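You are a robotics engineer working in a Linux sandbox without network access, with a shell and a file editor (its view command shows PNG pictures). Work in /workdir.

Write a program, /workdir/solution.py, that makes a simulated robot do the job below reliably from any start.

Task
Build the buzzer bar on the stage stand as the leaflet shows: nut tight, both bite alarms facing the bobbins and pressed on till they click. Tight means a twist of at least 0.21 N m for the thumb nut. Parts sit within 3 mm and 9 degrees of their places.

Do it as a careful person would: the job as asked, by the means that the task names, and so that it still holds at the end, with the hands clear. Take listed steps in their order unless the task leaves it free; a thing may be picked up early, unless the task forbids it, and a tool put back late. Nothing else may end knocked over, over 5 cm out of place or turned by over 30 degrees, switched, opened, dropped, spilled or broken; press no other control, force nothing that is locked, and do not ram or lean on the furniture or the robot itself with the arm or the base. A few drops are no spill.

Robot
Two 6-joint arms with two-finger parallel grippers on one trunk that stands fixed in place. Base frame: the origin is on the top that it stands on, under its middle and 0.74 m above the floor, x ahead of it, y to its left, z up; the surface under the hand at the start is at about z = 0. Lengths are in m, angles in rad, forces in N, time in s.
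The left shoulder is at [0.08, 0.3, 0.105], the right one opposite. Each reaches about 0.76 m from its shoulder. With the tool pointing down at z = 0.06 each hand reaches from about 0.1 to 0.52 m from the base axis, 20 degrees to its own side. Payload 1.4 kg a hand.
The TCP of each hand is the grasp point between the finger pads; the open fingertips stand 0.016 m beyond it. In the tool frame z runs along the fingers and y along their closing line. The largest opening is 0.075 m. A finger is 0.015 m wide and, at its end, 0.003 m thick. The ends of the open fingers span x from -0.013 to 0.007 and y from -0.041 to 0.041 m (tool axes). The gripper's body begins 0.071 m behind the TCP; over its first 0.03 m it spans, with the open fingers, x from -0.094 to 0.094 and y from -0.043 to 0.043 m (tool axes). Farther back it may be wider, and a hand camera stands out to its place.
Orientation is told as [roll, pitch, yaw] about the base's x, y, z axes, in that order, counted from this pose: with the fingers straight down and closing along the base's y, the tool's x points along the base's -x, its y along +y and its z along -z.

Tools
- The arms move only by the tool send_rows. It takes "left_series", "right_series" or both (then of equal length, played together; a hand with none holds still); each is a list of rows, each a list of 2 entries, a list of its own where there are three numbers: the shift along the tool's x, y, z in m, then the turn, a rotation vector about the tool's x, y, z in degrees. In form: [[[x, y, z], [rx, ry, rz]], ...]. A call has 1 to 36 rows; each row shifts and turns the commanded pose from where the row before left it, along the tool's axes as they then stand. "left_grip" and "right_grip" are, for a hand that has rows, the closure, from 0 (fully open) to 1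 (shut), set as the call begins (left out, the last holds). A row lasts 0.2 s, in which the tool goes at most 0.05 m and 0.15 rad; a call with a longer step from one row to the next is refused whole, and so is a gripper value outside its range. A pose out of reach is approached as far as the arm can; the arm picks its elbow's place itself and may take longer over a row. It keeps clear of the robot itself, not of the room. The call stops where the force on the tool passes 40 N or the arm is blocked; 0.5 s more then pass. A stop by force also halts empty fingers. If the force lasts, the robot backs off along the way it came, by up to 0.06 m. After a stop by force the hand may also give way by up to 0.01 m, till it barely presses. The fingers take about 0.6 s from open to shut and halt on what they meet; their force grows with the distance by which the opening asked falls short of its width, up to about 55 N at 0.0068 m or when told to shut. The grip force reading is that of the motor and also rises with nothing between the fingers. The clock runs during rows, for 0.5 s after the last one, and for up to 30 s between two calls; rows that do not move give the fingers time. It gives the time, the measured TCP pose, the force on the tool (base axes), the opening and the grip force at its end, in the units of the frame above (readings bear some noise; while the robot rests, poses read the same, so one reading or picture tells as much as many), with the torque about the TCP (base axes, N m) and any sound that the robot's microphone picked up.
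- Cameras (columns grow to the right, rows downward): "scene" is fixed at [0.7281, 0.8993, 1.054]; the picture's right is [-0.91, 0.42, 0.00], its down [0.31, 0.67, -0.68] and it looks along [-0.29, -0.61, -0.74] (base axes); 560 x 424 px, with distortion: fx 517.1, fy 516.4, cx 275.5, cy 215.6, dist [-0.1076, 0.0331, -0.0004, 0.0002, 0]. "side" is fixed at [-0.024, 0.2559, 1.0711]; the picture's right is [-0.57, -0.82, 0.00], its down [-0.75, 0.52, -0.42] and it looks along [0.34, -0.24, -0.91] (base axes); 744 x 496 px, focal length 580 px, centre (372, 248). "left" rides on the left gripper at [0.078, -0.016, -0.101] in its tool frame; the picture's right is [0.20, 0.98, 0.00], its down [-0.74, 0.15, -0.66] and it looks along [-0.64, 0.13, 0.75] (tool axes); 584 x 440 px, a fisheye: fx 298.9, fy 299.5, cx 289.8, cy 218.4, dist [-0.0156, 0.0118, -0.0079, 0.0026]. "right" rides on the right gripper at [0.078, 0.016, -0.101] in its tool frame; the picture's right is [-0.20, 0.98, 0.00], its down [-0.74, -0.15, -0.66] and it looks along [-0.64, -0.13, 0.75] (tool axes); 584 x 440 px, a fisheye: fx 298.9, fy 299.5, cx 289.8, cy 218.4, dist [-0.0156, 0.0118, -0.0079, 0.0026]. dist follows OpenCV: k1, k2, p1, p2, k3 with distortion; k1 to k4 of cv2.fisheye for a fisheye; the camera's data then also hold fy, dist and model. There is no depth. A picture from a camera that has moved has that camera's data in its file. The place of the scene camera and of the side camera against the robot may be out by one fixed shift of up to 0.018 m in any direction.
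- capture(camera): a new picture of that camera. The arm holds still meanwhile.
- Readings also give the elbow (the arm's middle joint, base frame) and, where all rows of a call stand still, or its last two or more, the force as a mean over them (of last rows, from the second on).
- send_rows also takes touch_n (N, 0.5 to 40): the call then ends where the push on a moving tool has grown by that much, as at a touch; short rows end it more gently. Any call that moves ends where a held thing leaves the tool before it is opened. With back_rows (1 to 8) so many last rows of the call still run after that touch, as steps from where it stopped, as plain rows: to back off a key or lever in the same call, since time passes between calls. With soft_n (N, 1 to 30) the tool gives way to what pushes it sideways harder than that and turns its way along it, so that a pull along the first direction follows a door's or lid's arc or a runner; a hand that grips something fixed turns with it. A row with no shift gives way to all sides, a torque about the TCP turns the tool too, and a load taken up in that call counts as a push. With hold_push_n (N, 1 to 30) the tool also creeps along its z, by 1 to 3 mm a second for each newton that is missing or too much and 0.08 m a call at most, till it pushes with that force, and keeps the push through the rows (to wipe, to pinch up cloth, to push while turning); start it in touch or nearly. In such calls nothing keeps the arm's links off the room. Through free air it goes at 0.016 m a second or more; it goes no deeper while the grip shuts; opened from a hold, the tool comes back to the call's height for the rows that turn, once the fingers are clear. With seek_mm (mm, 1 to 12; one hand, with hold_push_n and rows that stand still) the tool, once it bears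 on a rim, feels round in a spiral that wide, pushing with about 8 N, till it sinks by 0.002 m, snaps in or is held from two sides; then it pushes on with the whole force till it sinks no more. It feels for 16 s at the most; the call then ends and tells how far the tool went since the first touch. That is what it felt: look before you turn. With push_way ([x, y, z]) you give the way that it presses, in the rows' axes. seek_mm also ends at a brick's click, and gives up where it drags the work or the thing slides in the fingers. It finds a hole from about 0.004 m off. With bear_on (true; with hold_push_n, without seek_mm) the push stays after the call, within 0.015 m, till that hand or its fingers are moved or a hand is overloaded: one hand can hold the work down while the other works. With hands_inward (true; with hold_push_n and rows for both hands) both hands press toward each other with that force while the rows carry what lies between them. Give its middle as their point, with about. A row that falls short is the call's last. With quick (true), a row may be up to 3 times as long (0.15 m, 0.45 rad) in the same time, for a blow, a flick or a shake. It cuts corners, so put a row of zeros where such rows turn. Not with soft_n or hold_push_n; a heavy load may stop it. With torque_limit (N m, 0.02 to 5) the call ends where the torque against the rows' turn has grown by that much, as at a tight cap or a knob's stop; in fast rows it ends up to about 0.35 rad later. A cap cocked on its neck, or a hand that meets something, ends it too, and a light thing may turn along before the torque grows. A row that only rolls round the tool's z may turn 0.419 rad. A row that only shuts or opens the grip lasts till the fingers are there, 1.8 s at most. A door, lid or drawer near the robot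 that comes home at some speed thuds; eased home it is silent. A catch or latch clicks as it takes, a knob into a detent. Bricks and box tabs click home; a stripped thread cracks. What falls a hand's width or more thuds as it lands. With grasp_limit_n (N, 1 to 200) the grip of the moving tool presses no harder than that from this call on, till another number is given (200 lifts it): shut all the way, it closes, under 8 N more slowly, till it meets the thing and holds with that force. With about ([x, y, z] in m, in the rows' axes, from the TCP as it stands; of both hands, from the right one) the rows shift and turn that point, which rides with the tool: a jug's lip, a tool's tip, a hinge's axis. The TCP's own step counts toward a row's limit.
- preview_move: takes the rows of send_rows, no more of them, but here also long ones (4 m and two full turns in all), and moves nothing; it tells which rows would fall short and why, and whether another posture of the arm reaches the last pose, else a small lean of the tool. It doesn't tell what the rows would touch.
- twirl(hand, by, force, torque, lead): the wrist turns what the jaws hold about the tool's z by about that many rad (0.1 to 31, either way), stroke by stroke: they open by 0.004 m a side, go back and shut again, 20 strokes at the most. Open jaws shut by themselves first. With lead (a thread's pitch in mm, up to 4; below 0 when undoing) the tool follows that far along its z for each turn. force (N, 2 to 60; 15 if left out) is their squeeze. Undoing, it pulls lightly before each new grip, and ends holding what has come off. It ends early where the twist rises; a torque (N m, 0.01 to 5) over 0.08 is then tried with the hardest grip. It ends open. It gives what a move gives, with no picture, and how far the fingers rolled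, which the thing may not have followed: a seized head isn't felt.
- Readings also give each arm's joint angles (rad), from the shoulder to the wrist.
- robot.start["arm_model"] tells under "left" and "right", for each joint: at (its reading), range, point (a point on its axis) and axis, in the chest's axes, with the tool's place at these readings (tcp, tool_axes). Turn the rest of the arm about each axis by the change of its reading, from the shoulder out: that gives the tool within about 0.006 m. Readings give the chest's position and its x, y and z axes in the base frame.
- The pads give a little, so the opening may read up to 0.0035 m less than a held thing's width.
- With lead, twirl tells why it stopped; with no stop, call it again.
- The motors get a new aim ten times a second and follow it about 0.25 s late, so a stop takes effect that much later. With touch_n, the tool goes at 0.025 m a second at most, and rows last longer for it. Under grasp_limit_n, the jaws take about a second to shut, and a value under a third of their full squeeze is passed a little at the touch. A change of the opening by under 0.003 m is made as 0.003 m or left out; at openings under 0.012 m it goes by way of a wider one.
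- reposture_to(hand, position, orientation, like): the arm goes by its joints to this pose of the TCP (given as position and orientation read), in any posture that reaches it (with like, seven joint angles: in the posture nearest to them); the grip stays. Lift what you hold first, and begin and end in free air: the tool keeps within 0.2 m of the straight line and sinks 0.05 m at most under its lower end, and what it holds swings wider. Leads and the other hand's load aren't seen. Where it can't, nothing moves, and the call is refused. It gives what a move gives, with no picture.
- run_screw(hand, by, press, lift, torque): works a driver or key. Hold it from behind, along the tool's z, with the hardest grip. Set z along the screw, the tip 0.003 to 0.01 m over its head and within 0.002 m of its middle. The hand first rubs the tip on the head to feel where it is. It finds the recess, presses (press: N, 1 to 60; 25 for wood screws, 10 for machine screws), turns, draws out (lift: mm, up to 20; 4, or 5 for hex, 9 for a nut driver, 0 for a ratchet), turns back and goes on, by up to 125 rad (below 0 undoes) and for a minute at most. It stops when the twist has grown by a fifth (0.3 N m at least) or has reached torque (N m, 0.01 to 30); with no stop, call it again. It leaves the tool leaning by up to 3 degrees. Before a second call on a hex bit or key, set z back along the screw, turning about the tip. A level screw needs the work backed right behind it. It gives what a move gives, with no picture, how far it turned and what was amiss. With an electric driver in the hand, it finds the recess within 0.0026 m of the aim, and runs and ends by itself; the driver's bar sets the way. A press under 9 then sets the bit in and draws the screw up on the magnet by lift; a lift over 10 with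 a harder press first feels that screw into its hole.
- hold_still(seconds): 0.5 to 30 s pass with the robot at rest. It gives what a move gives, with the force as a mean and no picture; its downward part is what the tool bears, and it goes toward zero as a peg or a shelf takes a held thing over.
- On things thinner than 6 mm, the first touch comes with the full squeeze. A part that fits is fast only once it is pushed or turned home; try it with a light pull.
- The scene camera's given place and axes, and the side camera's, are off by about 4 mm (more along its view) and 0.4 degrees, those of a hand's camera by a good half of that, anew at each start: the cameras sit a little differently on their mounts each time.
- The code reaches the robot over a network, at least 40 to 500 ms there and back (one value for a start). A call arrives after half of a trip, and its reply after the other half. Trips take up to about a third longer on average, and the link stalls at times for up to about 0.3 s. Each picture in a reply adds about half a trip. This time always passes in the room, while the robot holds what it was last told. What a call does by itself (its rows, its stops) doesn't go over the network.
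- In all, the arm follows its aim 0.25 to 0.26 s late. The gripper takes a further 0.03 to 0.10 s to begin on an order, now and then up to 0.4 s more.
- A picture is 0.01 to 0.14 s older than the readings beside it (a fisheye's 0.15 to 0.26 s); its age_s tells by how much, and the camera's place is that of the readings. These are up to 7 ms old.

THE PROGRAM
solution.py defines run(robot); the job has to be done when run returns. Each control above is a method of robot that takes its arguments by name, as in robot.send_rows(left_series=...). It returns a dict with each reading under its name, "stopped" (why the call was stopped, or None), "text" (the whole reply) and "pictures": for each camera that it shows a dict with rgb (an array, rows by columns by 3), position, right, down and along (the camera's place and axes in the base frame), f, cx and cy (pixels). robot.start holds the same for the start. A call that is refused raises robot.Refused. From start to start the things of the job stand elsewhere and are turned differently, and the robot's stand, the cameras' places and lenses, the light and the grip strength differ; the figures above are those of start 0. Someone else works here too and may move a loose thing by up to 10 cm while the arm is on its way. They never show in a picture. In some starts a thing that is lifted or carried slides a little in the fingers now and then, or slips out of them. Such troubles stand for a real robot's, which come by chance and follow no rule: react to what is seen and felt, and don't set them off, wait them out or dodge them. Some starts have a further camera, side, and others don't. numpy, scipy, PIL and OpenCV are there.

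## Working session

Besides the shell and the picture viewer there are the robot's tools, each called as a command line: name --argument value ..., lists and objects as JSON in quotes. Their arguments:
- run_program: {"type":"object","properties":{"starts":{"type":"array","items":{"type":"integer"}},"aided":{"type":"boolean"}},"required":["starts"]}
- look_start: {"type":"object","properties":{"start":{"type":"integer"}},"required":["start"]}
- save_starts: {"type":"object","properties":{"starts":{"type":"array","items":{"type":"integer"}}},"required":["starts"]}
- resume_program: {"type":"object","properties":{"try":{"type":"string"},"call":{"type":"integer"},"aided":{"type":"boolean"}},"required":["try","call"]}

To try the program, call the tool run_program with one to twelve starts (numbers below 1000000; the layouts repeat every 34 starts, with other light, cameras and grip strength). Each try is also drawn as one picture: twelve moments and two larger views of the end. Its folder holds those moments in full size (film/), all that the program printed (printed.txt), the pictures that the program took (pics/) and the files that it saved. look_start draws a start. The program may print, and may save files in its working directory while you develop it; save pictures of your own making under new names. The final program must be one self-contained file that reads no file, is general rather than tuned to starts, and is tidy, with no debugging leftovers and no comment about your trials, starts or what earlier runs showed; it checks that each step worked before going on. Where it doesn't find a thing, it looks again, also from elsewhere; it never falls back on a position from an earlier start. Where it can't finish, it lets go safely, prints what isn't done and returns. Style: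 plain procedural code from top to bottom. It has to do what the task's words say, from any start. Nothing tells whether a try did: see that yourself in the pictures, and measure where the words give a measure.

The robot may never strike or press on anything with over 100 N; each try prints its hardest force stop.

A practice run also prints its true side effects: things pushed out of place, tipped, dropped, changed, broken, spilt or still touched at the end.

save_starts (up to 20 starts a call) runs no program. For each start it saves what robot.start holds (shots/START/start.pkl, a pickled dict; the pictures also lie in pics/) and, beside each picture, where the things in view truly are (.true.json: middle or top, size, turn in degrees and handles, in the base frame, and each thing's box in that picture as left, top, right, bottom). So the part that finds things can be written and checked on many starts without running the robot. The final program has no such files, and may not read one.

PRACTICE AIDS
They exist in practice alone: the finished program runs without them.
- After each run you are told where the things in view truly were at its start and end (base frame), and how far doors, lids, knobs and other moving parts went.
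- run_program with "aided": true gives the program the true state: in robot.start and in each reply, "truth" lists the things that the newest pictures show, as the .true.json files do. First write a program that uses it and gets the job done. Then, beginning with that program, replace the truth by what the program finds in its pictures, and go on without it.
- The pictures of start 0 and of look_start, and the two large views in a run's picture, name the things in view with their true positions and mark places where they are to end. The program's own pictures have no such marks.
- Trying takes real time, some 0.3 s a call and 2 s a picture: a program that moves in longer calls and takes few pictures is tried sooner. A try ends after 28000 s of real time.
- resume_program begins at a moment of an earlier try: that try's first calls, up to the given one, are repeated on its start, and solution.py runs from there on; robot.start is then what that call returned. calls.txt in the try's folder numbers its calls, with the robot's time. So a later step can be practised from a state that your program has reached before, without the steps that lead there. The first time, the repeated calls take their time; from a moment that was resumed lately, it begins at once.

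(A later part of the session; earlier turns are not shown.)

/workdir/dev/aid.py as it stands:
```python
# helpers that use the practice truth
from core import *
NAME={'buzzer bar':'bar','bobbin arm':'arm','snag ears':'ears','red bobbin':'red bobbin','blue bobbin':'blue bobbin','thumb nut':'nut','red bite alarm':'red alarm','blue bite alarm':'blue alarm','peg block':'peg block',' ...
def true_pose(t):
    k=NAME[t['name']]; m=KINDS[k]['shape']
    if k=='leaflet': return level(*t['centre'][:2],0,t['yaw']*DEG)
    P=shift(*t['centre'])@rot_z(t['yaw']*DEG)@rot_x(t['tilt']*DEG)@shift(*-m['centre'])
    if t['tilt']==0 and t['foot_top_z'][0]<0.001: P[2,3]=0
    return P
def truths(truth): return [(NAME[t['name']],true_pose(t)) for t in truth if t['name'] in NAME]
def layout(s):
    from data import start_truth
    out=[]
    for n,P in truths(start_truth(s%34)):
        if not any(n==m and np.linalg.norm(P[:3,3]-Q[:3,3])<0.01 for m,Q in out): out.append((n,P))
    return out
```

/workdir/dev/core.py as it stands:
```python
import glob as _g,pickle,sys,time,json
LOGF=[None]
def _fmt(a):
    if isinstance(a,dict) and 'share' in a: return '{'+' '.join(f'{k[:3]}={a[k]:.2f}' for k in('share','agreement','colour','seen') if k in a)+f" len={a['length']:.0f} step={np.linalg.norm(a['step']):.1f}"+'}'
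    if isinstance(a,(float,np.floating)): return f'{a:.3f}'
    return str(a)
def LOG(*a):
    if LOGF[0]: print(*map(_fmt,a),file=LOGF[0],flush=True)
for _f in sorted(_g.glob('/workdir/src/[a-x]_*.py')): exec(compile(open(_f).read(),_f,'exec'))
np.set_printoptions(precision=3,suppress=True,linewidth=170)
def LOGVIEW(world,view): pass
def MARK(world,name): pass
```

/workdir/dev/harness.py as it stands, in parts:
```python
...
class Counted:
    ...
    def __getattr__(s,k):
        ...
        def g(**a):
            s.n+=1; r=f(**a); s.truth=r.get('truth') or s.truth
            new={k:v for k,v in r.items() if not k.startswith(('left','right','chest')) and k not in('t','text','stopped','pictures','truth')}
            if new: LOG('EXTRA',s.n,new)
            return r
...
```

```bash
cd /workdir; cat > dev/lg.sh <<'E'
#!/bin/bash
# short log of a run
grep -v '^   seen\|^   vague\|^look\|^found\|^lined\|^lower\|^wring\|^turned\|TRUTH\|^   shifted\|^at grip\|^site\|^   ON' /workdir/runs/$1/log.txt | cut -c1-${2:-130}
E
chmod +x dev/lg.sh; dev/lg.sh 014_start1
```

```text
EXTRA 3 {'taken': ''}
EXTRA 4 {'taken': ''}
EXTRA 6 {'taken': ''}
EXTRA 8 {'taken': ''}
EXTRA 10 {'taken': ''}
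EXTRA 12 {'taken': ''}
EXTRA 14 {'taken': ''}
EXTRA 16 {'taken': ''}
EXTRA 18 {'taken': ''}
EXTRA 20 {'taken': ''}
EXTRA 22 {'taken': ''}
EXTRA 24 {'taken': ''}
EXTRA 26 {'taken': ''}
EXTRA 28 {'taken': ''}
EXTRA 30 {'taken': ''}
EXTRA 32 {'taken': ''}
EXTRA 34 {'taken': ''}
EXTRA 36 {'taken': ''}
EXTRA 38 {'taken': ''}
EXTRA 40 {'taken': ''}
EXTRA 42 {'taken': ''}
EXTRA 44 {'taken': ''}
EXTRA 46 {'taken': ''}
EXTRA 48 {'taken': ''}
EXTRA 50 {'taken': ''}
EXTRA 52 {'taken': ''}
EXTRA 54 {'taken': ''}
EXTRA 56 {'taken': ''}
EXTRA 58 {'taken': ''}
EXTRA 60 {'taken': ''}
READY True
MARK ready 60 115.200
PICK red alarm right 0.286 0.063 0.000 [ 0.     0.002  0.03   1.794 -1.794  0.689] [0.388 0.081 0.019]
EXTRA 63 {'taken': ''}
EXTRA 65 {'taken': ''}
closed 41.600 41.400 31.000
EXTRA 71 {'taken': ''}
PUT red alarm [ 0.195 -0.057  0.   ]
EXTRA 74 {'taken': ''}
down [  0.542  -1.377   1.162 -10.696  -2.897  -0.6  ] [0.4, 0.1, 2.9]
EXTRA 79 {'taken': ''}
MARK step 0 bar 79 164.600
PICK bar left 0.040 0.051 0.000 [-0.003  0.     0.019  0.     2.793  0.   ] [0.263 0.034 0.018]
EXTRA 82 {'taken': ''}
EXTRA 84 {'taken': ''}
closed 27.800 28.600 31.000
EXTRA 88 {'taken': ''}
FIT bar 0.404
EXTRA 91 {'taken': ''}
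EXTRA 93 {'taken': ''}
EXTRA 95 {'taken': ''}
MARK lined 98 195.400
EXTRA 109 {'taken': ''}
SEATED bar [  0.087   0.115   0.532  93.831 -17.703  -3.427]
MARK step 1 nut 109 207.900
PICK nut left 0.135 0.051 0.000 [-0.003  0.     0.019  0.     2.793  0.   ] [0.501 0.01  0.018]
EXTRA 111 {'taken': ''}
EXTRA 113 {'taken': ''}
closed 28.900 29.400 30.800
EXTRA 118 {'taken': ''}
FIT nut 0.274
EXTRA 121 {'taken': ''}
EXTRA 123 {'taken': ''}
EXTRA 125 {'taken': ''}
MARK lined 126 228.100
EXTRA 131 {'taken': ''}
SEATED nut [ 0.085 -0.08   7.65   7.882  4.039  0.006]
STROKE right 20 10.000
EXTRA 134 {'taken': ''}
EXTRA 151 {'taken': ''}
NUT [ 0.131 -0.017  4.731  3.222 -2.836 -0.001]
EXTRA 167 {'taken': ''}
NUT [ 0.125  0.019  2.345  2.966 -7.799 -0.011]
EXTRA 181 {'stopped in row 9 (right hand)': 'the torque grew by the amount asked; the commanded pose is now the measured one'}
HALT stopped in row 9 (right hand): the torque grew by the amount asked; the commanded pose is now the measured one [] [-4.6, -2.1
EXTRA 183 {'taken': ''}
NUT [ 0.142  0.029  0.074  2.934 -9.973 -0.014]
MARK snug 184 422.700
EXTRA 206 {'taken': ''}
NUT [  0.127   0.038   0.06    1.64  -10.643  -0.02 ]
MARK step 2 arm 207 455.600
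PICK arm left 0.075 0.048 0.000 [-0.    -0.003  0.018 -2.082  2.082  0.274] [0.127 0.103 0.018]
EXTRA 210 {'taken': ''}
EXTRA 212 {'taken': ''}
closed 25.000 25.600 30.400
EXTRA 216 {'taken': ''}
FIT arm 0.286
EXTRA 219 {'taken': ''}
EXTRA 221 {'taken': ''}
EXTRA 223 {'taken': ''}
MARK lined 225 481.200
wiggle [ 0.415 -0.584 26.783  4.604  0.    -5.703] [-3.8, 2.9, 4.5]
wiggle [ 0.126 -0.065 26.783  3.964 -1.641 28.985] [-3.5, 2.7, 4.5]
wiggle [-0.534  0.29  26.799  5.353 -4.032  1.398] [-0.3, 0.0, 9.9]
wiggle [ -0.885   0.441  26.898   6.938  -3.654 -38.488] [1.8, -1.5, 8.2]
wiggle [-0.403  0.302 26.809  9.28  -7.179 -6.369] [3.3, -0.8, 11.7]
wiggle [-0.07  -0.005 27.098  8.792 -7.695 25.531] [-0.7, 0.5, 6.9]
wiggle [ 0.075 -0.183 26.901  9.098 -9.06  -1.809] [-0.4, 1.2, 8.6]
wiggle [  0.759  -0.333  26.76    5.624  -5.513 -36.876] [-3.1, 3.2, 7.3]
wiggle [-0.195  0.105 26.475  7.255 -5.294 -8.8  ] [-4.1, 2.9, 5.1]
wiggle [ 0.683 -0.431 26.552  5.166 -5.172 -6.747] [-3.4, 3.2, 7.5]
wiggle [ 0.33   0.028 26.648  3.502 -4.642 41.457] [3.4, -2.0, 10.7]
wiggle [-0.056  0.48  26.462  5.136 -5.204 -1.729] [1.4, -2.2, 12.0]
wiggle [ -0.633   0.668  26.609   9.652  -9.847 -47.943] [0.8, -0.5, 10.0]
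wiggle [ -0.427   0.715  26.613  12.11  -10.312  -9.093] [0.9, 0.2, 9.4]
wiggle [  0.707  -0.012  26.494  11.376 -11.288  46.644] [-1.3, 1.7, 6.3]
wiggle [  1.026  -0.412  26.788  10.861 -10.979   1.738] [2.7, -1.4, 10.5]
wiggle [  0.754  -0.291  26.49   11.524  -9.828 -48.951] [-2.3, 0.8, 8.1]
wiggle [ 0.541  0.139 26.494 13.044 -9.298 -9.842] [-1.9, 1.8, 6.7]
wiggle [ 0.979  0.377 26.426  4.164 -2.271 -5.969] [-3.2, 3.3, 5.5]
wiggle [ 0.25   1.03  26.669  8.25  -6.392 56.977] [0.1, -0.8, 9.5]
wiggle [-0.422  1.191 26.56   5.081 -4.236  3.546] [-0.9, 0.6, 8.2]
wiggle [ -0.82    1.158  26.669   3.16   -5.969 -68.923] [0.6, -0.2, 8.4]
wiggle [ -0.358   1.128  26.717   7.07  -14.126  -7.996] [-3.8, 2.8, 5.9]
wiggle [  0.805   0.325  26.52   13.256 -15.85   63.428] [1.9, -1.5, 10.1]
wiggle [  0.996   0.195  26.399  15.852 -10.121  -0.093] [-3.6, 3.8, 5.8]
wiggle [  0.851   0.141  26.77   12.978  -5.336 -68.789] [3.1, -2.7, 12.2]
wiggle [ -0.134   1.189  26.877  10.21   -5.457 -10.815] [-3.3, 3.7, 4.8]
EXTRA 258 {'taken': ''}
EXTRA 260 {'taken': ''}
EXTRA 262 {'taken': ''}
MARK lined 263 513.800
wiggle [ 0.817 -0.363 26.874  2.162 -8.334  0.144] [-4.5, 3.7, 3.3]
wiggle [ 0.776 -0.138 26.952  1.68  -6.149 31.835] [1.9, -1.9, 8.6]
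wiggle [ 0.034  0.034 26.735 -1.978 -4.588  6.34 ] [-3.1, 2.6, 4.6]
wiggle [ -0.308   0.413  27.239   0.475  -5.092 -31.744] [3.0, -3.9, 8.8]
wiggle [ 0.071  0.215 26.855  4.904 -7.795 -1.352] [1.9, -1.1, 8.2]
wiggle [ 0.209  0.277 26.842  2.522 -7.475 27.826] [-2.1, 2.1, 4.5]
wiggle [ 0.919 -0.401 26.927  2.737 -7.726  2.779] [2.6, -0.2, 8.3]
wiggle [  1.09   -0.372  26.808   3.121  -5.152 -26.593] [-3.0, 2.5, 5.7]
wiggle [ 0.605  0.036 26.841  8.756 -6.983 -4.054] [1.2, -1.1, 8.0]
wiggle [ 0.999 -0.095 26.727  6.736 -6.939 -4.01 ] [-3.4, 4.6, 4.4]
wiggle [ 1.125 -0.021 26.682  1.026 -1.425 49.452] [-3.4, 4.5, 4.4]
wiggle [-0.35   0.909 26.405  0.8   -2.05   4.288] [1.2, -1.4, 10.8]
wiggle [  0.21    0.465  26.543   8.289  -7.68  -48.137] [1.8, -1.5, 10.8]
wiggle [  0.053   0.826  26.759   6.692 -10.955  -1.904] [0.9, -1.9, 9.4]
wiggle [  0.891   0.328  26.85    8.061 -11.123  51.037] [-0.2, 1.5, 5.8]
wiggle [ 1.535 -0.122 26.825  9.483 -7.832  5.816] [1.5, -0.6, 7.6]
wiggle [  1.03    0.211  26.623  10.197  -5.695 -43.649] [-3.3, 2.4, 4.4]
wiggle [ 0.01   1.072 26.734  8.709 -5.135 -0.496] [-3.3, 1.4, 3.9]
wiggle [ 1.571 -0.002 26.586  4.671 -3.025 -1.956] [-2.9, 3.0, 4.9]
wiggle [ 1.214  0.681 26.594  5.69  -2.165 67.284] [-4.1, 4.6, 3.9]
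wiggle [ 0.673  0.837 26.978  1.665 -0.052  6.805] [1.2, -2.7, 7.8]
wiggle [ -0.028   0.794  26.608   3.618  -3.787 -59.137] [1.4, -1.4, 7.7]
wiggle [  0.104   0.768  26.471  13.596 -10.053  -0.75 ] [-0.1, 0.6, 7.6]
wiggle [ 1.351  0.583 26.538 10.801 -8.888 65.547] [-2.3, 3.1, 5.0]
wiggle [ 1.758  0.018 26.651 16.386 -9.84   5.244] [-1.8, 2.4, 5.7]
wiggle [  1.418   0.002  26.714   9.406  -5.903 -61.679] [-2.4, 2.0, 4.4]
wiggle [ 0.561  1.079 26.615  8.696 -3.165 -1.011] [-3.6, 2.2, 4.1]
EXTRA 296 {'taken': ''}
EXTRA 298 {'taken': ''}
EXTRA 300 {'taken': ''}
MARK lined 301 546.300
wiggle [-0.059 -0.865 26.906  6.913  0.959 -2.603] [0.3, 0.5, 7.0]
wiggle [-0.331 -0.26  26.801  4.365 -0.636 31.734] [-4.7, 4.5, 4.6]
wiggle [-1.191  0.312 27.016  2.754 -4.     6.673] [-2.6, 0.8, 6.5]
wiggle [ -1.158   0.264  27.115   5.225  -4.566 -32.732] [2.3, -2.1, 9.4]
wiggle [-0.982  0.331 27.004  4.786 -4.213 -2.788] [-1.9, 1.7, 5.0]
wiggle [-0.377  0.066 26.912  8.239 -6.664 31.442] [-5.0, 3.8, 2.6]
wiggle [ 0.144 -0.556 26.691  6.505 -6.011  6.522] [-2.1, 1.6, 6.1]
wiggle [ -0.017  -0.474  26.677   4.972  -4.496 -26.19 ] [-1.3, 1.9, 4.8]
wiggle [-0.025 -0.338 26.682  7.63  -4.258 -3.209] [1.1, 0.2, 8.0]
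wiggle [ 0.42  -0.458 26.361  6.577 -2.227  0.25 ] [-3.4, 4.7, 7.1]
wiggle [-0.342  0.353 26.755  3.928  0.276 48.881] [1.6, -2.2, 10.7]
wiggle [ 0.055 -0.008 26.668  4.519 -4.144  5.724] [-3.7, 4.0, 7.7]
wiggle [ -0.586   0.36   26.607   7.131  -8.86  -48.491] [-4.4, 3.0, 6.8]
wiggle [-0.558  0.533 26.593  6.618 -6.282 -1.873] [-1.8, 2.8, 6.4]
wiggle [-0.262  0.341 26.805  8.946 -8.404 51.563] [2.2, -2.1, 10.5]
wiggle [ 0.461 -0.449 26.606 13.357 -9.062  5.314] [2.1, -0.5, 9.8]
wiggle [  0.598  -0.648  26.569  12.186  -3.109 -49.191] [2.3, -1.1, 10.8]
wiggle [-0.178  0.388 26.683  9.626 -4.403 -5.499] [-2.7, 2.8, 6.9]
wiggle [ 0.9   -0.05  26.736  7.586  0.624 -2.264] [-3.8, 4.1, 3.9]
wiggle [-0.024  1.076 26.765  5.747 -2.492 61.034] [-3.5, 2.2, 5.0]
wiggle [-0.749  1.096 26.856 -0.346 -2.285  4.114] [-3.4, 1.9, 5.9]
wiggle [ -0.923   0.72   27.194   5.435  -7.107 -65.142] [2.1, -1.8, 7.3]
wiggle [ -0.247   0.583  26.719   9.514 -11.186  -2.181] [-4.1, 2.5, 6.3]
wiggle [  0.882   0.123  26.829  13.798 -14.749  68.819] [-3.2, 3.4, 5.9]
wiggle [  0.991  -0.191  26.902  11.294 -10.922   8.84 ] [-1.5, 2.2, 4.7]
wiggle [  1.054  -0.376  26.947  10.525  -1.362 -67.785] [-2.9, 4.5, 3.1]
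wiggle [-0.449  0.736 26.56   6.742 -0.513 -6.543] [-1.9, 1.7, 4.5]
PUT arm [0.319 0.177 0.   ]
EXTRA 335 {'taken': ''}
down [ 0.869 -0.466 -1.491 -2.32   0.938  0.271] [-0.4, -0.3, 1.0]
EXTRA 340 {'taken': ''}
PICK arm left 0.046 0.048 0.000 [-0.    -0.003  0.018 -2.082  2.082  0.274] [0.312 0.176 0.018]
EXTRA 342 {'taken': ''}
EXTRA 344 {'taken': ''}
closed 25.200 25.600 31.100
EXTRA 348 {'taken': ''}
FIT arm 0.343
EXTRA 351 {'taken': ''}
EXTRA 353 {'taken': ''}
EXTRA 355 {'taken': ''}
MARK lined 356 601.000
wiggle [ 0.598 -0.998 27.242  0.179  0.901 -2.186] [-3.9, 3.1, 3.0]
wiggle [ 0.54  -0.757 27.12   1.61   1.086 27.921] [0.4, 0.0, 6.9]
wiggle [-0.179 -0.123 27.412  2.052  0.66   1.813] [0.7, -1.5, 6.7]
wiggle [ -0.398  -0.125  27.622   6.485  -2.858 -34.079] [5.5, -4.5, 6.5]
wiggle [-0.459  0.04  27.5    4.041 -1.52  -3.7  ] [2.6, -3.1, 6.8]
wiggle [-0.09  -0.054 27.389  4.488 -2.134 28.183] [-3.5, 2.2, 2.2]
wiggle [ 0.299 -0.433 27.475  4.802 -2.419  4.096] [0.3, -0.2, 4.7]
wiggle [  0.747  -0.906  27.461   5.319  -2.868 -34.038] [4.2, -3.1, 8.0]
wiggle [ 0.213 -0.381 27.368  6.881 -2.604 -3.956] [3.3, -1.5, 7.4]
wiggle [ 0.798 -0.84  26.957  8.805 -2.603 -3.97 ] [0.2, 0.4, 7.1]
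wiggle [ 0.038  0.025 27.139  2.13   0.899 47.014] [-2.8, 2.2, 4.7]
wiggle [-0.641  0.277 27.36   3.866 -1.628  2.336] [0.8, -3.2, 9.4]
wiggle [ -0.837   0.176  27.352   2.761  -1.222 -51.602] [0.7, -1.0, 7.7]
wiggle [-0.461  0.086 27.28   9.869 -4.755 -6.489] [-4.8, 2.6, 3.4]
wiggle [ 0.215 -0.21  27.092 11.15  -8.833 42.471] [2.3, -2.1, 8.6]
wiggle [ 0.358 -0.302 27.185 10.599 -8.436  4.581] [3.6, -2.3, 7.1]
wiggle [  0.502  -0.641  27.056   7.376  -5.156 -46.583] [1.5, -1.4, 8.2]
wiggle [-0.259  0.442 27.248  6.89  -0.766 -2.472] [-3.2, 2.3, 5.7]
wiggle [ 1.023 -0.341 27.112  1.872  0.391 -3.164] [-2.9, 5.1, 3.5]
wiggle [ 0.861  0.056 27.123  3.779  0.159 63.838] [-0.8, 2.0, 5.8]
wiggle [-0.516  0.789 27.52  -2.004  2.3    0.343] [-2.7, 1.9, 2.4]
wiggle [ -0.686   0.558  27.44    1.002  -1.311 -66.628] [1.3, -1.0, 8.3]
wiggle [-0.724  0.842 27.29   6.825 -7.639 -3.164] [-3.3, 2.6, 3.5]
wiggle [  0.761   0.166  27.288   9.931 -10.478  62.084] [0.9, -1.3, 7.7]
wiggle [ 0.877 -0.164 27.385 12.56  -9.447  2.303] [4.4, -2.9, 8.8]
wiggle [  0.595  -0.219  27.13    7.91   -0.598 -68.464] [-4.3, 4.0, 2.8]
wiggle [-0.402  0.68  27.364  8.931 -2.847 -8.   ] [3.5, -3.3, 6.9]
EXTRA 389 {'taken': ''}
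EXTRA 391 {'taken': ''}
EXTRA 393 {'taken': ''}
MARK lined 394 633.900
wiggle [ 0.005  0.193 26.829  3.417 -7.079 -2.62 ] [-3.7, 1.4, 8.7]
wiggle [ 0.306  0.179 27.023  4.938 -5.754 30.391] [3.5, -1.8, 11.2]
wiggle [ -0.319   0.597  26.959   5.301 -11.118   0.82 ] [0.7, -2.2, 11.7]
wiggle [ -0.02    0.31   26.823  -0.277  -7.5   -30.445] [-3.7, 1.9, 8.2]
wiggle [ -0.012   0.486  27.156   5.345 -11.292  -8.554] [1.8, -1.4, 8.4]
wiggle [  0.893  -0.331  26.95    5.893 -12.712  27.96 ] [0.2, 1.2, 6.2]
wiggle [ 1.339 -0.683 27.028  8.087 -9.142  2.702] [1.9, -1.0, 8.5]
wiggle [  0.713  -0.299  27.037   6.534  -9.673 -32.492] [-2.3, 1.1, 5.7]
wiggle [ 0.472  0.453 27.027  4.3   -7.405 -5.957] [-2.2, 3.2, 4.7]
wiggle [ 1.459 -0.199 26.8    1.259 -6.322 -5.712] [-3.0, 2.9, 5.9]
wiggle [ 1.5    0.147 26.822  5.609 -8.63  45.649] [2.3, -1.7, 11.3]
wiggle [ 0.051  0.726 26.927  3.247 -6.404  1.179] [-1.5, 0.9, 6.4]
wiggle [ -0.07    0.715  27.141   1.808  -9.867 -48.706] [-3.4, 1.5, 4.7]
wiggle [  0.344   0.609  27.274   8.202 -14.329  -6.886] [1.1, -2.4, 8.0]
wiggle [  1.168   0.164  26.884  12.681 -17.268  48.256] [1.5, -0.7, 9.3]
wiggle [  1.539  -0.308  26.747  13.    -11.206   1.767] [-2.2, 3.0, 5.9]
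wiggle [  1.419  -0.365  26.727   8.672  -9.019 -50.632] [-2.7, 2.2, 6.9]
wiggle [ 0.458  0.549 26.751 10.236 -9.509 -8.773] [-2.1, 2.0, 6.9]
wiggle [ 1.843 -0.184 26.599  8.168 -4.459 -5.52 ] [-4.2, 5.9, 6.1]
wiggle [ 1.234  0.835 26.718  5.443 -6.59  58.028] [-2.3, 1.5, 8.8]
wiggle [ 0.022  1.123 27.139  3.264 -8.424 -1.419] [1.6, -2.8, 10.4]
wiggle [  0.243   0.488  27.047   5.994 -10.277 -71.929] [2.4, -2.8, 10.8]
wiggle [  0.297   0.643  26.989  10.176 -16.335  -8.475] [-0.7, 0.5, 9.1]
wiggle [  0.87    1.024  27.001  10.701 -20.042  63.571] [-2.9, 1.9, 4.8]
wiggle [  1.36    0.025  26.86   14.983 -12.206   2.451] [2.6, -2.5, 11.9]
wiggle [  1.119   0.109  26.749  12.818 -10.443 -68.03 ] [-2.2, 1.5, 6.9]
wiggle [ 0.436  1.202 26.759 13.175 -9.501 -4.833] [-1.6, 2.7, 7.1]
EXTRA 427 {'taken': ''}
EXTRA 429 {'taken': ''}
EXTRA 431 {'taken': ''}
MARK lined 432 666.400
wiggle [ 0.639 -0.347 26.631  3.961 -1.564  0.718] [-4.5, 4.7, 4.0]
wiggle [ 0.4    0.053 26.632  2.459 -4.25  35.272] [-4.3, 2.5, 4.9]
wiggle [ 0.039  0.104 26.917  3.721 -2.709  9.706] [-1.4, 1.2, 5.6]
wiggle [ -0.727   0.545  26.819   4.235  -3.314 -27.349] [0.7, -1.8, 8.8]
wiggle [-0.059  0.085 26.703  5.795 -3.026 -4.24 ] [1.7, -0.9, 8.7]
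wiggle [ 0.603 -0.287 26.603  7.225 -5.413 33.228] [-4.1, 3.1, 4.7]
wiggle [ 0.833 -0.503 26.876  5.437 -2.826 11.904] [-3.5, 3.7, 3.0]
wiggle [  0.821  -0.623  26.964   8.896  -0.417 -23.536] [2.5, -0.4, 6.6]
wiggle [-0.318  0.524 26.764  5.676  1.696 -2.969] [-1.0, 0.5, 5.6]
wiggle [ 0.436  0.101 26.677  9.563 -2.14  -1.902] [-4.2, 3.1, 5.3]
wiggle [-0.173  0.94  27.05   1.782  2.269 51.296] [2.3, -1.4, 7.6]
wiggle [-0.638  0.812 26.781 -1.387 -5.158  7.607] [3.4, -2.9, 8.9]
wiggle [ -0.916   0.826  26.601   4.178  -6.691 -39.833] [-3.0, 2.2, 5.3]
wiggle [-0.146  0.445 26.606  5.623 -9.076 -0.411] [-3.2, 2.1, 4.8]
wiggle [ 0.533  0.048 26.701  7.012 -9.265 50.515] [1.6, 0.4, 7.0]
wiggle [ 0.762 -0.309 26.785  8.39  -6.893  9.055] [2.6, -0.5, 9.2]
wiggle [  1.066  -0.34   26.652  11.102  -0.868 -44.529] [-4.6, 3.6, 3.6]
wiggle [-0.008  0.486 26.885 13.464 -2.184  1.113] [3.6, -2.4, 10.1]
wiggle [ 1.365 -0.199 26.62   8.358  3.775  2.583] [-3.6, 4.7, 2.5]
wiggle [ 0.765  0.526 26.626  6.267  4.639 68.838] [-4.6, 3.0, 2.4]
wiggle [-0.691  1.18  26.548  1.541  1.629  5.183] [-0.3, -1.2, 7.1]
wiggle [ -0.619   0.863  26.653  -0.395  -1.975 -63.674] [2.0, -2.6, 9.6]
wiggle [-0.388  0.785 26.707  7.574 -8.108  1.813] [2.2, -2.2, 8.8]
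wiggle [  0.768   0.394  26.91    9.84  -10.839  69.088] [1.7, 0.0, 5.5]
wiggle [ 1.146 -0.066 26.682 10.34  -6.868  9.04 ] [-1.8, 3.2, 3.2]
wiggle [  1.001  -0.061  26.737   9.423   0.85  -61.09 ] [-4.7, 3.3, 2.7]
wiggle [-0.477  1.308 26.762  8.561  1.595 -0.909] [-4.9, 4.1, 1.7]
PUT arm [0.399 0.172 0.   ]
EXTRA 466 {'taken': ''}
down [ 0.954  0.579 -1.632  3.012  1.792 -6.179] [0.8, -0.1, 1.1]
EXTRA 471 {'taken': ''}
PICK arm left 0.047 0.048 0.000 [-0.    -0.003  0.018 -2.082  2.082  0.274] [0.393 0.171 0.018]
EXTRA 473 {'taken': ''}
EXTRA 475 {'taken': ''}
closed 25.100 25.600 31.000
EXTRA 479 {'taken': ''}
FIT arm 0.333
EXTRA 482 {'taken': ''}
EXTRA 484 {'taken': ''}
EXTRA 486 {'taken': ''}
MARK lined 488 722.000
wiggle [ 0.138  0.353 26.825  9.813 -4.913 -7.198] [-4.2, 4.6, 2.8]
wiggle [-0.55   1.168 26.794  2.501  0.257 24.29 ] [-2.1, 1.6, 5.2]
wiggle [-1.161  1.256 26.813  4.987 -0.143 -3.794] [2.2, -2.2, 8.0]
wiggle [ -1.471   1.351  26.951   8.389  -4.528 -34.883] [2.0, -2.8, 8.3]
wiggle [-1.081  1.146 26.972 12.901 -7.129 -7.548] [3.7, -2.7, 9.6]
wiggle [-0.138  0.883 26.969 14.42  -8.494 25.095] [-2.5, 2.2, 5.3]
wiggle [ 0.142  0.595 26.914  7.806 -2.036  0.848] [-2.9, 3.1, 4.7]
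wiggle [ -0.047   0.595  26.906   6.378  -0.5   -31.749] [-3.0, 2.1, 4.6]
wiggle [-0.099  0.756 27.036  9.93  -4.174 -8.677] [1.1, -1.1, 7.4]
EXTRA 509 {'taken': ''}
SEATED arm [ 0.138  0.124  0.763 21.716 24.485 -7.24 ]
MARK step 3 arm 509 741.600
EXTRA 511 {'taken': ''}
EXTRA 513 {'taken': ''}
PICK arm right 0.488 0.048 0.000 [-0.    -0.001  0.018 -2.177  2.177  0.095] [ 0.459 -0.056  0.018]
EXTRA 516 {'taken': ''}
EXTRA 518 {'taken': ''}
closed 25.000 25.600 30.600
EXTRA 524 {'taken': ''}
FIT arm 0.415
EXTRA 527 {'taken': ''}
EXTRA 529 {'taken': ''}
EXTRA 531 {'taken': ''}
MARK lined 532 772.700
EXTRA 543 {'taken': ''}
SEATED arm [ -0.017   0.263   0.062  26.776 -34.76   -7.719]
MARK step 4 ears 543 784.500
PICK ears left 0.049 0.063 0.000 [-0.     0.023  0.068 -1.948  1.948  0.486] [0.543 0.214 0.068]
EXTRA 546 {'taken': ''}
EXTRA 548 {'taken': ''}
closed 40.700 41.200 31.600
EXTRA 554 {'taken': ''}
FIT ears 0.095
EXTRA 557 {'taken': ''}
EXTRA 559 {'taken': ''}
EXTRA 561 {'taken': ''}
MARK lined 566 814.600
EXTRA 575 {'taken': ''}
SEATED ears [ -0.058   0.071   1.518 -79.075  -0.244   1.159]
MARK step 5 ears 575 824.100
PICK ears right 0.046 0.063 0.000 [-0.     0.023  0.068 -1.948  1.948  0.486] [ 0.519 -0.213  0.067]
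PICK ears right 0.046 0.063 0.000 [-0.     0.023  0.068 -1.948  1.948  0.486] [ 0.519 -0.213  0.067]
PICK ears right 0.046 0.063 0.000 [-0.     0.023  0.068 -1.948  1.948  0.486] [ 0.519 -0.213  0.067]
PICK ears right 0.046 0.063 0.000 [-0.     0.023  0.068 -1.948  1.948  0.486] [ 0.519 -0.213  0.067]
PICK ears right 0.046 0.063 0.000 [-0.     0.023  0.068 -1.948  1.948  0.486] [ 0.519 -0.213  0.067]
PICK ears right 0.046 0.063 0.000 [-0.     0.023  0.068 -1.948  1.948  0.486] [ 0.519 -0.213  0.067]
PICK ears right 0.046 0.063 0.000 [-0.     0.023  0.068 -1.948  1.948  0.486] [ 0.519 -0.213  0.067]
PICK ears right 0.046 0.063 0.000 [-0.     0.023  0.068 -1.948  1.948  0.486] [ 0.519 -0.213  0.067]
PICK ears right 0.046 0.063 0.000 [-0.     0.023  0.068 -1.948  1.948  0.486] [ 0.519 -0.213  0.067]
EXTRA 578 {'taken': ''}
EXTRA 580 {'taken': ''}
closed 40.600 41.200 31.100
EXTRA 584 {'taken': ''}
FIT ears 0.093
EXTRA 587 {'taken': ''}
EXTRA 589 {'taken': ''}
EXTRA 591 {'taken': ''}
MARK lined 592 850.900
EXTRA 601 {'taken': ''}
SEATED ears [ -0.084   0.232   1.07  -16.048   2.764   0.043]
MARK step 6 red alarm 601 860.800
PICK red alarm left 0.062 0.063 0.000 [-0.    -0.002  0.054 -1.872  1.872  0.59 ] [ 0.2   -0.059  0.055]
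EXTRA 604 {'taken': ''}
EXTRA 606 {'taken': ''}
closed 41.600 41.400 31.000
EXTRA 611 {'taken': ''}
FIT red alarm 0.118
EXTRA 614 {'taken': ''}
EXTRA 616 {'taken': ''}
EXTRA 618 {'taken': ''}
MARK lined 620 890.700
press 0.002 [ -0.765  -0.321   4.064   6.467 -10.78    0.241] [-3.1, 0.0, 14.4]
EXTRA 627 {'heard': 'snap'}
press 0.005 [-1.246 -0.397  2.586  6.583 -9.281 -0.594] [-4.6, 0.2, 19.1]
press 0.007 [-1.344  0.091  1.505 11.626 -9.459 -0.736] [-7.7, 0.0, 20.7]
press 0.010 [-1.181  0.602 -0.891 14.737 -7.222 -3.008] [-6.5, 1.2, 20.9]
press 0.012 [-1.176  0.937 -1.68  20.755 -7.41  -3.145] [-8.8, 0.3, 24.0]
press 0.015 [-1.972  1.183 -3.468 23.006 -3.693 -8.194] [-9.6, -0.8, 26.7]
EXTRA 635 {'taken': ''}
SEATED red alarm [ -0.043   0.466   2.857  13.509   5.319 -13.147]
MARK step 7 blue alarm 635 909.000
PICK blue alarm right 0.086 0.063 0.000 [ 0.     0.002  0.042  1.794  1.794 -0.689] [ 0.224 -0.203  0.02 ]
EXTRA 638 {'taken': ''}
EXTRA 640 {'taken': ''}
closed 41.600 41.400 31.300
EXTRA 644 {'taken': ''}
PUT blue alarm [ 0.257 -0.207  0.   ]
EXTRA 647 {'taken': ''}
down [ 1.121  0.151 -0.14  -5.916 -4.08  -1.937] [-3.5, -0.1, 4.9]
EXTRA 652 {'taken': ''}
PICK blue alarm left 0.035 0.063 0.000 [-0.    -0.002  0.042 -1.794  1.794  0.689] [ 0.256 -0.205  0.042]
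EXTRA 655 {'taken': ''}
EXTRA 657 {'taken': ''}
closed 41.600 41.400 31.200
EXTRA 663 {'taken': ''}
FIT blue alarm 0.265
EXTRA 666 {'taken': ''}
EXTRA 668 {'taken': ''}
EXTRA 670 {'taken': ''}
MARK lined 673 976.100
press 0.002 [-0.93   1.573  3.487 14.235  1.935 -1.112] [-0.4, -4.3, 8.3]
press 0.005 [-0.987  1.77   3.009 19.184 -3.397 -2.853] [-1.7, -2.8, 10.7]
press 0.007 [-0.671  1.879  2.186 19.204 -1.855 -1.478] [-3.1, -2.2, 11.6]
press 0.010 [-1.167  1.937  1.701 23.197 -4.149 -1.538] [-3.7, -0.9, 16.2]
press 0.012 [-1.196  1.971  1.307 24.197 -5.672 -2.905] [-4.5, -0.2, 17.1]
EXTRA 684 {'heard': 'snap'}
press 0.015 [-1.436  1.961 -0.095 28.224 -4.975 -3.316] [-5.2, -1.2, 20.3]
EXTRA 688 {'taken': ''}
SEATED blue alarm [-0.052  0.229  2.293 20.259  6.156  0.983]
MARK step 8 red bobbin 688 993.400
PICK red bobbin left 0.055 0.041 0.000 [-0.001  0.     0.02   0.     2.653  0.   ] [0.303 0.361 0.02 ]
EXTRA 690 {'taken': ''}
EXTRA 692 {'taken': ''}
closed 19.000 19.200 31.200
EXTRA 696 {'taken': ''}
FIT red bobbin 0.308
EXTRA 699 {'taken': ''}
EXTRA 701 {'taken': ''}
EXTRA 703 {'taken': ''}
MARK lined 704 1018.000
wiggle [ 0.044  1.973  2.461 15.585 -4.303  0.603] [-5.7, 4.2, 8.5]
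wiggle [ 0.504  2.098  2.265 13.781 -4.502 21.29 ] [-8.3, 5.4, 7.8]
wiggle [-0.16   1.95   2.424 10.386 -7.412  4.179] [-7.0, -1.8, 10.6]
wiggle [ -1.7     1.204   2.267   7.828  -5.165 -25.039] [-7.3, -0.9, 9.3]
wiggle [-1.112  2.058  2.249 14.057 -6.906 -8.934] [-5.4, -0.2, 10.1]
wiggle [  0.43    2.188   1.726  18.087 -11.272  18.3  ] [-4.0, 1.8, 5.4]
wiggle [ 0.051  1.843  1.832 15.385 -7.037 10.244] [-2.2, -2.1, 7.3]
wiggle [ -1.589   1.517   1.839  14.529   1.011 -15.503] [-4.8, -1.0, 8.7]
wiggle [-1.541  1.336  1.935  9.595  3.494 -1.91 ] [-6.6, 2.7, 5.6]
EXTRA 723 {'taken': ''}
SEATED red bobbin [ -0.479  -0.069  -1.143  33.64  -26.538   0.04 ]
MARK step 9 blue bobbin 723 1036.200
PICK blue bobbin right 0.065 0.041 0.000 [ 0.001  0.     0.02  -0.    -2.897 -0.   ] [ 0.206 -0.148  0.02 ]
EXTRA 726 {'taken': ''}
EXTRA 728 {'taken': ''}
closed 18.900 19.200 31.000
EXTRA 732 {'taken': ''}
FIT blue bobbin 0.357
EXTRA 735 {'taken': ''}
PUT blue bobbin [ 0.254 -0.191  0.   ]
EXTRA 738 {'taken': ''}
down [-0.068  2.075  0.22   7.773  1.549 -5.942] [0.5, -1.2, 6.7]
EXTRA 743 {'taken': ''}
PICK blue bobbin right 0.064 0.041 0.000 [ 0.001  0.     0.02  -0.    -2.897 -0.   ] [ 0.255 -0.191  0.02 ]
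EXTRA 745 {'taken': ''}
EXTRA 747 {'taken': ''}
closed 18.900 19.200 32.500
EXTRA 751 {'taken': ''}
FIT blue bobbin 0.403
EXTRA 755 {'taken': ''}
PUT blue bobbin [ 0.316 -0.21   0.   ]
EXTRA 758 {'taken': ''}
down [-1.139  1.301  0.042  6.187 -4.034  2.962] [-2.2, -2.1, 5.0]
EXTRA 763 {'taken': ''}
PICK blue bobbin right 0.064 0.041 0.000 [ 0.001  0.     0.02  -0.    -2.897 -0.   ] [ 0.316 -0.211  0.02 ]
EXTRA 765 {'taken': ''}
EXTRA 767 {'taken': ''}
closed 18.900 19.200 31.500
EXTRA 771 {'taken': ''}
FIT blue bobbin 0.342
EXTRA 775 {'taken': ''}
PUT blue bobbin [ 0.312 -0.187  0.   ]
EXTRA 777 {'taken': ''}
down [ 0.133  0.484 -0.08   2.894 -5.215  1.624] [1.0, -1.1, 4.7]
EXTRA 782 {'taken': ''}
PICK blue bobbin right 0.077 0.041 0.000 [ 0.001  0.     0.02  -0.    -2.897 -0.   ] [ 0.313 -0.188  0.02 ]
EXTRA 784 {'taken': ''}
EXTRA 786 {'taken': ''}
closed 18.900 19.200 30.900
EXTRA 790 {'taken': ''}
FIT blue bobbin 0.333
EXTRA 793 {'taken': ''}
PUT blue bobbin [ 0.22  -0.178  0.   ]
EXTRA 795 {'taken': ''}
down [-0.665  3.042  0.212 12.649 -2.362 -4.397] [0.1, -0.6, 6.8]
EXTRA 800 {'taken': ''}
PICK blue bobbin right 0.069 0.041 0.000 [ 0.001  0.     0.02  -0.    -2.897 -0.   ] [ 0.218 -0.177  0.02 ]
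EXTRA 802 {'taken': ''}
EXTRA 804 {'taken': ''}
closed 18.900 19.200 31.800
EXTRA 808 {'taken': ''}
FIT blue bobbin 0.333
EXTRA 811 {'taken': ''}
PUT blue bobbin [ 0.201 -0.038  0.   ]
EXTRA 813 {'taken': ''}
down [-0.422 -0.274 -0.059  0.872 -5.502 -1.477] [-1.9, 2.8, 2.2]
EXTRA 818 {'taken': ''}
PICK blue bobbin right 0.048 0.041 0.000 [-0.001  0.     0.02   0.     2.653  0.   ] [ 0.202 -0.04   0.02 ]
EXTRA 820 {'taken': ''}
EXTRA 822 {'taken': ''}
closed 18.900 19.200 30.900
EXTRA 828 {'taken': ''}
FIT blue bobbin 0.290
EXTRA 831 {'taken': ''}
EXTRA 833 {'taken': ''}
EXTRA 835 {'taken': ''}
MARK lined 837 1236.100
EXTRA 846 {'taken': ''}
SEATED blue bobbin [ -0.994  -0.446  -2.316  22.116  19.789 -14.518]
MARK end 846 1245.800
```

```bash
cd /workdir; grep '^wring' runs/014_start0/log.txt | head -22; echo; grep '^wring' runs/014_start1/log.txt | head -22; grep ' ON ' runs/014_start1/log.txt | awk '!s[$2 $3 $4 $5 $6 $7 $8 $9 $10]++' | cut -c1-120 | tail -22
```

```text
wring 0.030 0.017 0.222 0.029 55.500
wring 0.060 0.008 0.412 0.029 55.500
wring 0.090 -0.015 0.536 0.029 54.900
wring 0.120 -0.046 0.486 0.029 55.300
wring 0.150 -0.083 0.494 0.029 54.700
wring 0.180 -0.119 0.475 0.029 54.900
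wring 0.210 -0.147 0.389 0.029 54.700
wring 0.240 -0.181 0.324 0.029 55.000
wring 0.270 -0.215 0.315 0.029 55.500
wring 0.300 -0.251 0.193 0.029 54.700
wring 0.330 -0.294 0.110 0.029 53.200
wring 0.360 -0.321 0.136 0.028 52.900
wring 0.390 -0.340 0.242 0.028 51.500
wring 0.420 -0.369 0.289 0.028 51.400
wring 0.450 -0.382 0.462 0.028 51.400
wring 0.480 -0.406 0.543 0.028 52.300
wring 0.510 -0.421 0.617 0.028 51.600
wring 0.540 -0.448 0.701 0.029 52.600
wring 0.570 -0.472 0.738 0.029 53.600
wring 0.600 -0.508 0.702 0.029 54.300

wring 0.030 0.024 0.249 0.028 51.900
wring 0.060 0.014 0.424 0.028 52.000
wring 0.090 -0.013 0.435 0.028 51.600
wring 0.120 -0.032 0.591 0.028 52.100
wring 0.150 -0.056 0.650 0.028 52.200
wring 0.180 -0.084 0.669 0.028 52.000
wring 0.210 -0.106 0.764 0.028 52.300
wring 0.240 -0.135 0.749 0.028 52.000
wring 0.270 -0.172 0.651 0.029 51.700
wring 0.300 -0.202 0.635 0.029 52.000
wring 0.330 -0.244 0.608 0.029 51.900
wring 0.360 -0.275 0.499 0.029 51.600
wring 0.390 -0.311 0.460 0.029 51.800
wring 0.420 -0.345 0.417 0.029 51.700
wring 0.450 -0.380 0.381 0.029 52.100
wring 0.480 -0.410 0.343 0.029 52.000
wring 0.510 -0.454 0.216 0.029 51.900
wring 0.540 -0.486 0.196 0.028 52.000
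wring 0.570 -0.517 0.145 0.028 52.600
wring 0.600 -0.543 0.291 0.028 52.100
   ON bar [0.353, 0.0, 0.084] -90.000 5 [0.058, 0.11] est z 62.234
   ON nut [0.37, 0.0, 0.09] -173.000 0 [0.084, 0.096] est z 83.401
   ON nut [0.37, 0.0, 0.087] 151.000 0 [0.081, 0.093] est z 80.429
   ON nut [0.37, 0.0, 0.084] 120.000 0 [0.078, 0.09] est z 78.005
   ON nut [0.37, 0.0, 0.082] -170.000 0 [0.076, 0.088] est z 75.705
   ON nut [0.37, 0.0, 0.082] -177.000 0 [0.076, 0.088] est z 75.666
   ON arm [0.313, 0.085, 0.089] -90.000 5 [0.071, 0.107] est z 76.433
   ON arm [0.311, -0.084, 0.089] -90.000 5 [0.071, 0.107] est z 75.674
   ON ears [0.355, 0.085, 0.144] -90.000 6 [0.082, 0.206] est z 84.467
   ON ears [0.35, -0.085, 0.144] -90.000 1 [0.084, 0.205] est z 83.778
   ON red alarm [0.339, 0.086, 0.136] -92.000 0 [0.093, 0.18] est z 92.720
   ON blue alarm [0.337, -0.085, 0.136] -92.000 0 [0.093, 0.18] est z 91.928
   ON blue alarm [0.337, -0.084, 0.136] -92.000 0 [0.093, 0.18] est z 92.179
   ON red bobbin [0.284, 0.087, 0.096] -66.000 1 [0.083, 0.11] est z 83.264
   ON blue bobbin [0.281, -0.083, 0.096] -106.000 1 [0.083, 0.11] est z 82.825
```

```bash
cd /workdir; sed -i "s/'pictures','truth')}/'pictures','truth','taken') and not k.startswith('stopped')}/" dev/harness.py; cat > dev/lg.sh <<'E'
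#!/bin/bash
# short log of a run
grep -v '^   seen\|^   vague\|^look\|^found\|^lined\|^lower\|^wring\|^turned\|TRUTH\|^   shifted\|^at grip\|^site\|^   ON\|^wiggle\|taken\|^closed\|^down\|^press' /workdir/runs/$1/log.txt | sed 's/^\(PICK [a-z ]* [0-9.]*\) .*\(\[[^[]*\]\)$/\1 \2/' | uniq -c | sed 's/^ *1 //' | cut -c1-${2:-90}
E
for s in 0 1 2 18; do ls -l --time-style=full-iso runs/014_start$s/log.txt | awk '{print $7}'; done; echo; dev/lg.sh 014_start0 | tail -32; echo; dev/lg.sh 014_start18 | tail -22; echo;  sed -n '/MARK step 2/,/MARK lined 263/p' runs/014_start1/log.txt | grep 'TRUTH\|^lined\|^lower\|seen arm True.*len=[2-9]..\|seen bar' | cut -c1-130 | tail -24
```

```text
02:41:07.581468943
02:53:47.281188362
02:26:02.230106576
02:29:19.012488595

FIT arm 0.297
MARK lined 165 399.300
MARK lined 205 443.200
MARK lined 245 487.600
PUT arm [0.208 0.111 0.   ]
PICK arm left 0.056 [0.203 0.109 0.018]
FIT arm 0.331
MARK lined 301 560.000
MARK lined 339 602.600
SEATED arm [ -0.142   0.083   0.765  37.52    9.165 -13.452]
MARK step 3 arm 370 637.200
PICK arm left 0.035 [ 0.199 -0.123  0.019]
pick: not there [ 0. -0. -0.  0. -0.  0.]
PICK arm left 0.035 [ 0.199 -0.123  0.019]
pick: not there [ 0. -0. -0.  0. -0.  0.]
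PICK arm left 0.035 [ 0.199 -0.122  0.019]
pick: not there [ 0.    -0.    -0.    -0.001 -0.002 -0.   ]
PICK arm left 0.035 [ 0.199 -0.122  0.019]
pick: not there [ 0.    -0.    -0.    -0.    -0.001  0.001]
PICK arm left 0.035 [ 0.199 -0.122  0.019]
pick: not there [ 0.    -0.    -0.    -0.    -0.     0.001]
PICK arm left 0.035 [ 0.199 -0.123  0.019]
pick: not there [-0.    -0.    -0.    -0.    -0.002  0.001]
PICK arm left 0.035 [ 0.199 -0.123  0.019]
pick: not there [ 0.  0. -0. -0. -0. -0.]
PICK arm left 0.035 [ 0.199 -0.122  0.019]
pick: not there [ 0.    -0.    -0.    -0.    -0.001  0.   ]
PICK arm left 0.035 [ 0.199 -0.122  0.019]
pick: not there [ 0.    -0.    -0.     0.    -0.001  0.001]
PICK arm left 0.035 [ 0.198 -0.122  0.019]
pick: not there [ 0. -0. -0.  0. -0.  0.]
FAILED 3

MARK step 1 nut 76 161.500
PICK nut right 0.052 [ 0.17  -0.051  0.018]
pick: not there [-0.001 -0.     0.     0.     0.     0.001]
PICK nut right 0.052 [ 0.17  -0.051  0.018]
pick: not there [-0.  0.  0.  0.  0.  0.]
PICK nut right 0.052 [ 0.17  -0.051  0.018]
pick: not there [-0.  0.  0.  0.  0.  0.]
PICK nut right 0.052 [ 0.17  -0.051  0.018]
pick: not there [-0.  0.  0.  0.  0.  0.]
PICK nut right 0.052 [ 0.171 -0.05   0.018]
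pick: not there [ 0. -0. -0. -0.  0. -0.]
PICK nut right 0.052 [ 0.171 -0.05   0.018]
pick: not there [-0. -0.  0. -0.  0. -0.]
PICK nut right 0.053 [ 0.171 -0.05   0.018]
pick: not there [-0. -0.  0.  0.  0.  0.]
PICK nut right 0.052 [ 0.171 -0.05   0.018]
pick: not there [-0.  0.  0. -0.  0. -0.]
PICK nut right 0.052 [ 0.171 -0.05   0.018]
pick: not there [ 0. -0. -0.  0. -0.  0.]
PICK nut right 0.052 [ 0.171 -0.05   0.018]
pick: not there [ 0.  0. -0. -0. -0. -0.]
FAILED 1

   seen arm True 0.899 145.441 0.112 {sha=0.61 agr=0.38 col=0.00 see=0.83 len=530 step=1.5}
   TRUTH arm abs [ 4.129 -9.416 -4.52 ] rel [ 2.642  0.488 -3.95 ] tilt 0.500 2.000 dyaw 0.000
lined [ 0.79  -0.403 33.89  -2.732  3.224  0.844]
   seen bar True 1.000 293.818 0.194 {sha=0.86 agr=0.65 col=0.00 see=1.00 len=715 step=0.8}
   seen arm True 0.899 145.089 0.109 {sha=0.60 agr=0.39 col=0.00 see=0.83 len=530 step=1.1}
   TRUTH arm abs [ 4.499 -9.721 -4.142] rel [ 2.975  0.187 -3.608] tilt 0.400 2.000 dyaw 0.200
lined [ 0.602 -1.136 31.041  2.898  0.507  2.104]
lined [ 0.437  0.347 32.134  4.874  0.258 -2.872]
lower 26.700 [-0.513 -0.091 27.41   2.834  2.086 -2.291] [2.4, -3.1, 5.2] None
lower 22.700 [-0.569 -0.123 26.945  9.579 -3.929 -1.787] [2.5, -2.5, 10.5] None
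lower 21.475 [ 0.032  0.008 26.18   7.18  -7.205 -7.283] [0.9, -1.1, 14.2] None
lower 21.494 [-0.07   0.867 26.493  9.093 -9.25  -6.781] [-3.4, 2.5, 7.7] None
   seen bar True 1.000 285.180 0.178 {sha=0.85 agr=0.67 col=0.00 see=1.00 len=703 step=0.6}
   seen arm True 0.899 145.007 0.076 {sha=0.59 agr=0.33 col=0.00 see=0.82 len=521 step=0.5}
   TRUTH arm abs [  4.355 -10.334  -4.102] rel [ 2.67  -0.416 -3.578] tilt 0.600 1.000 dyaw 0.500
lined [-0.38  -0.338 37.33   2.515  0.781 -1.711]
   seen bar True 1.000 289.454 0.181 {sha=0.85 agr=0.67 col=0.00 see=1.00 len=695 step=0.3}
   seen arm True 0.899 145.720 0.106 {sha=0.61 agr=0.37 col=0.00 see=0.82 len=525 step=1.1}
   TRUTH arm abs [ 4.329 -9.35  -5.114] rel [ 2.589  0.601 -4.601] tilt 0.200 2.000 dyaw -0.100
lined [ 0.043  0.024 33.917 -4.112  5.499  3.669]
   seen bar True 1.000 293.467 0.185 {sha=0.85 agr=0.66 col=0.00 see=1.00 len=720 step=0.8}
   seen arm True 0.890 145.753 0.118 {sha=0.61 agr=0.39 col=0.00 see=0.83 len=527 step=0.7}
   TRUTH arm abs [ 4.572 -9.543 -5.223] rel [ 2.788  0.463 -4.726] tilt 0.500 2.000 dyaw 0.100
lined [ 0.482  0.34  31.076 -3.349 -2.038  3.211]
```

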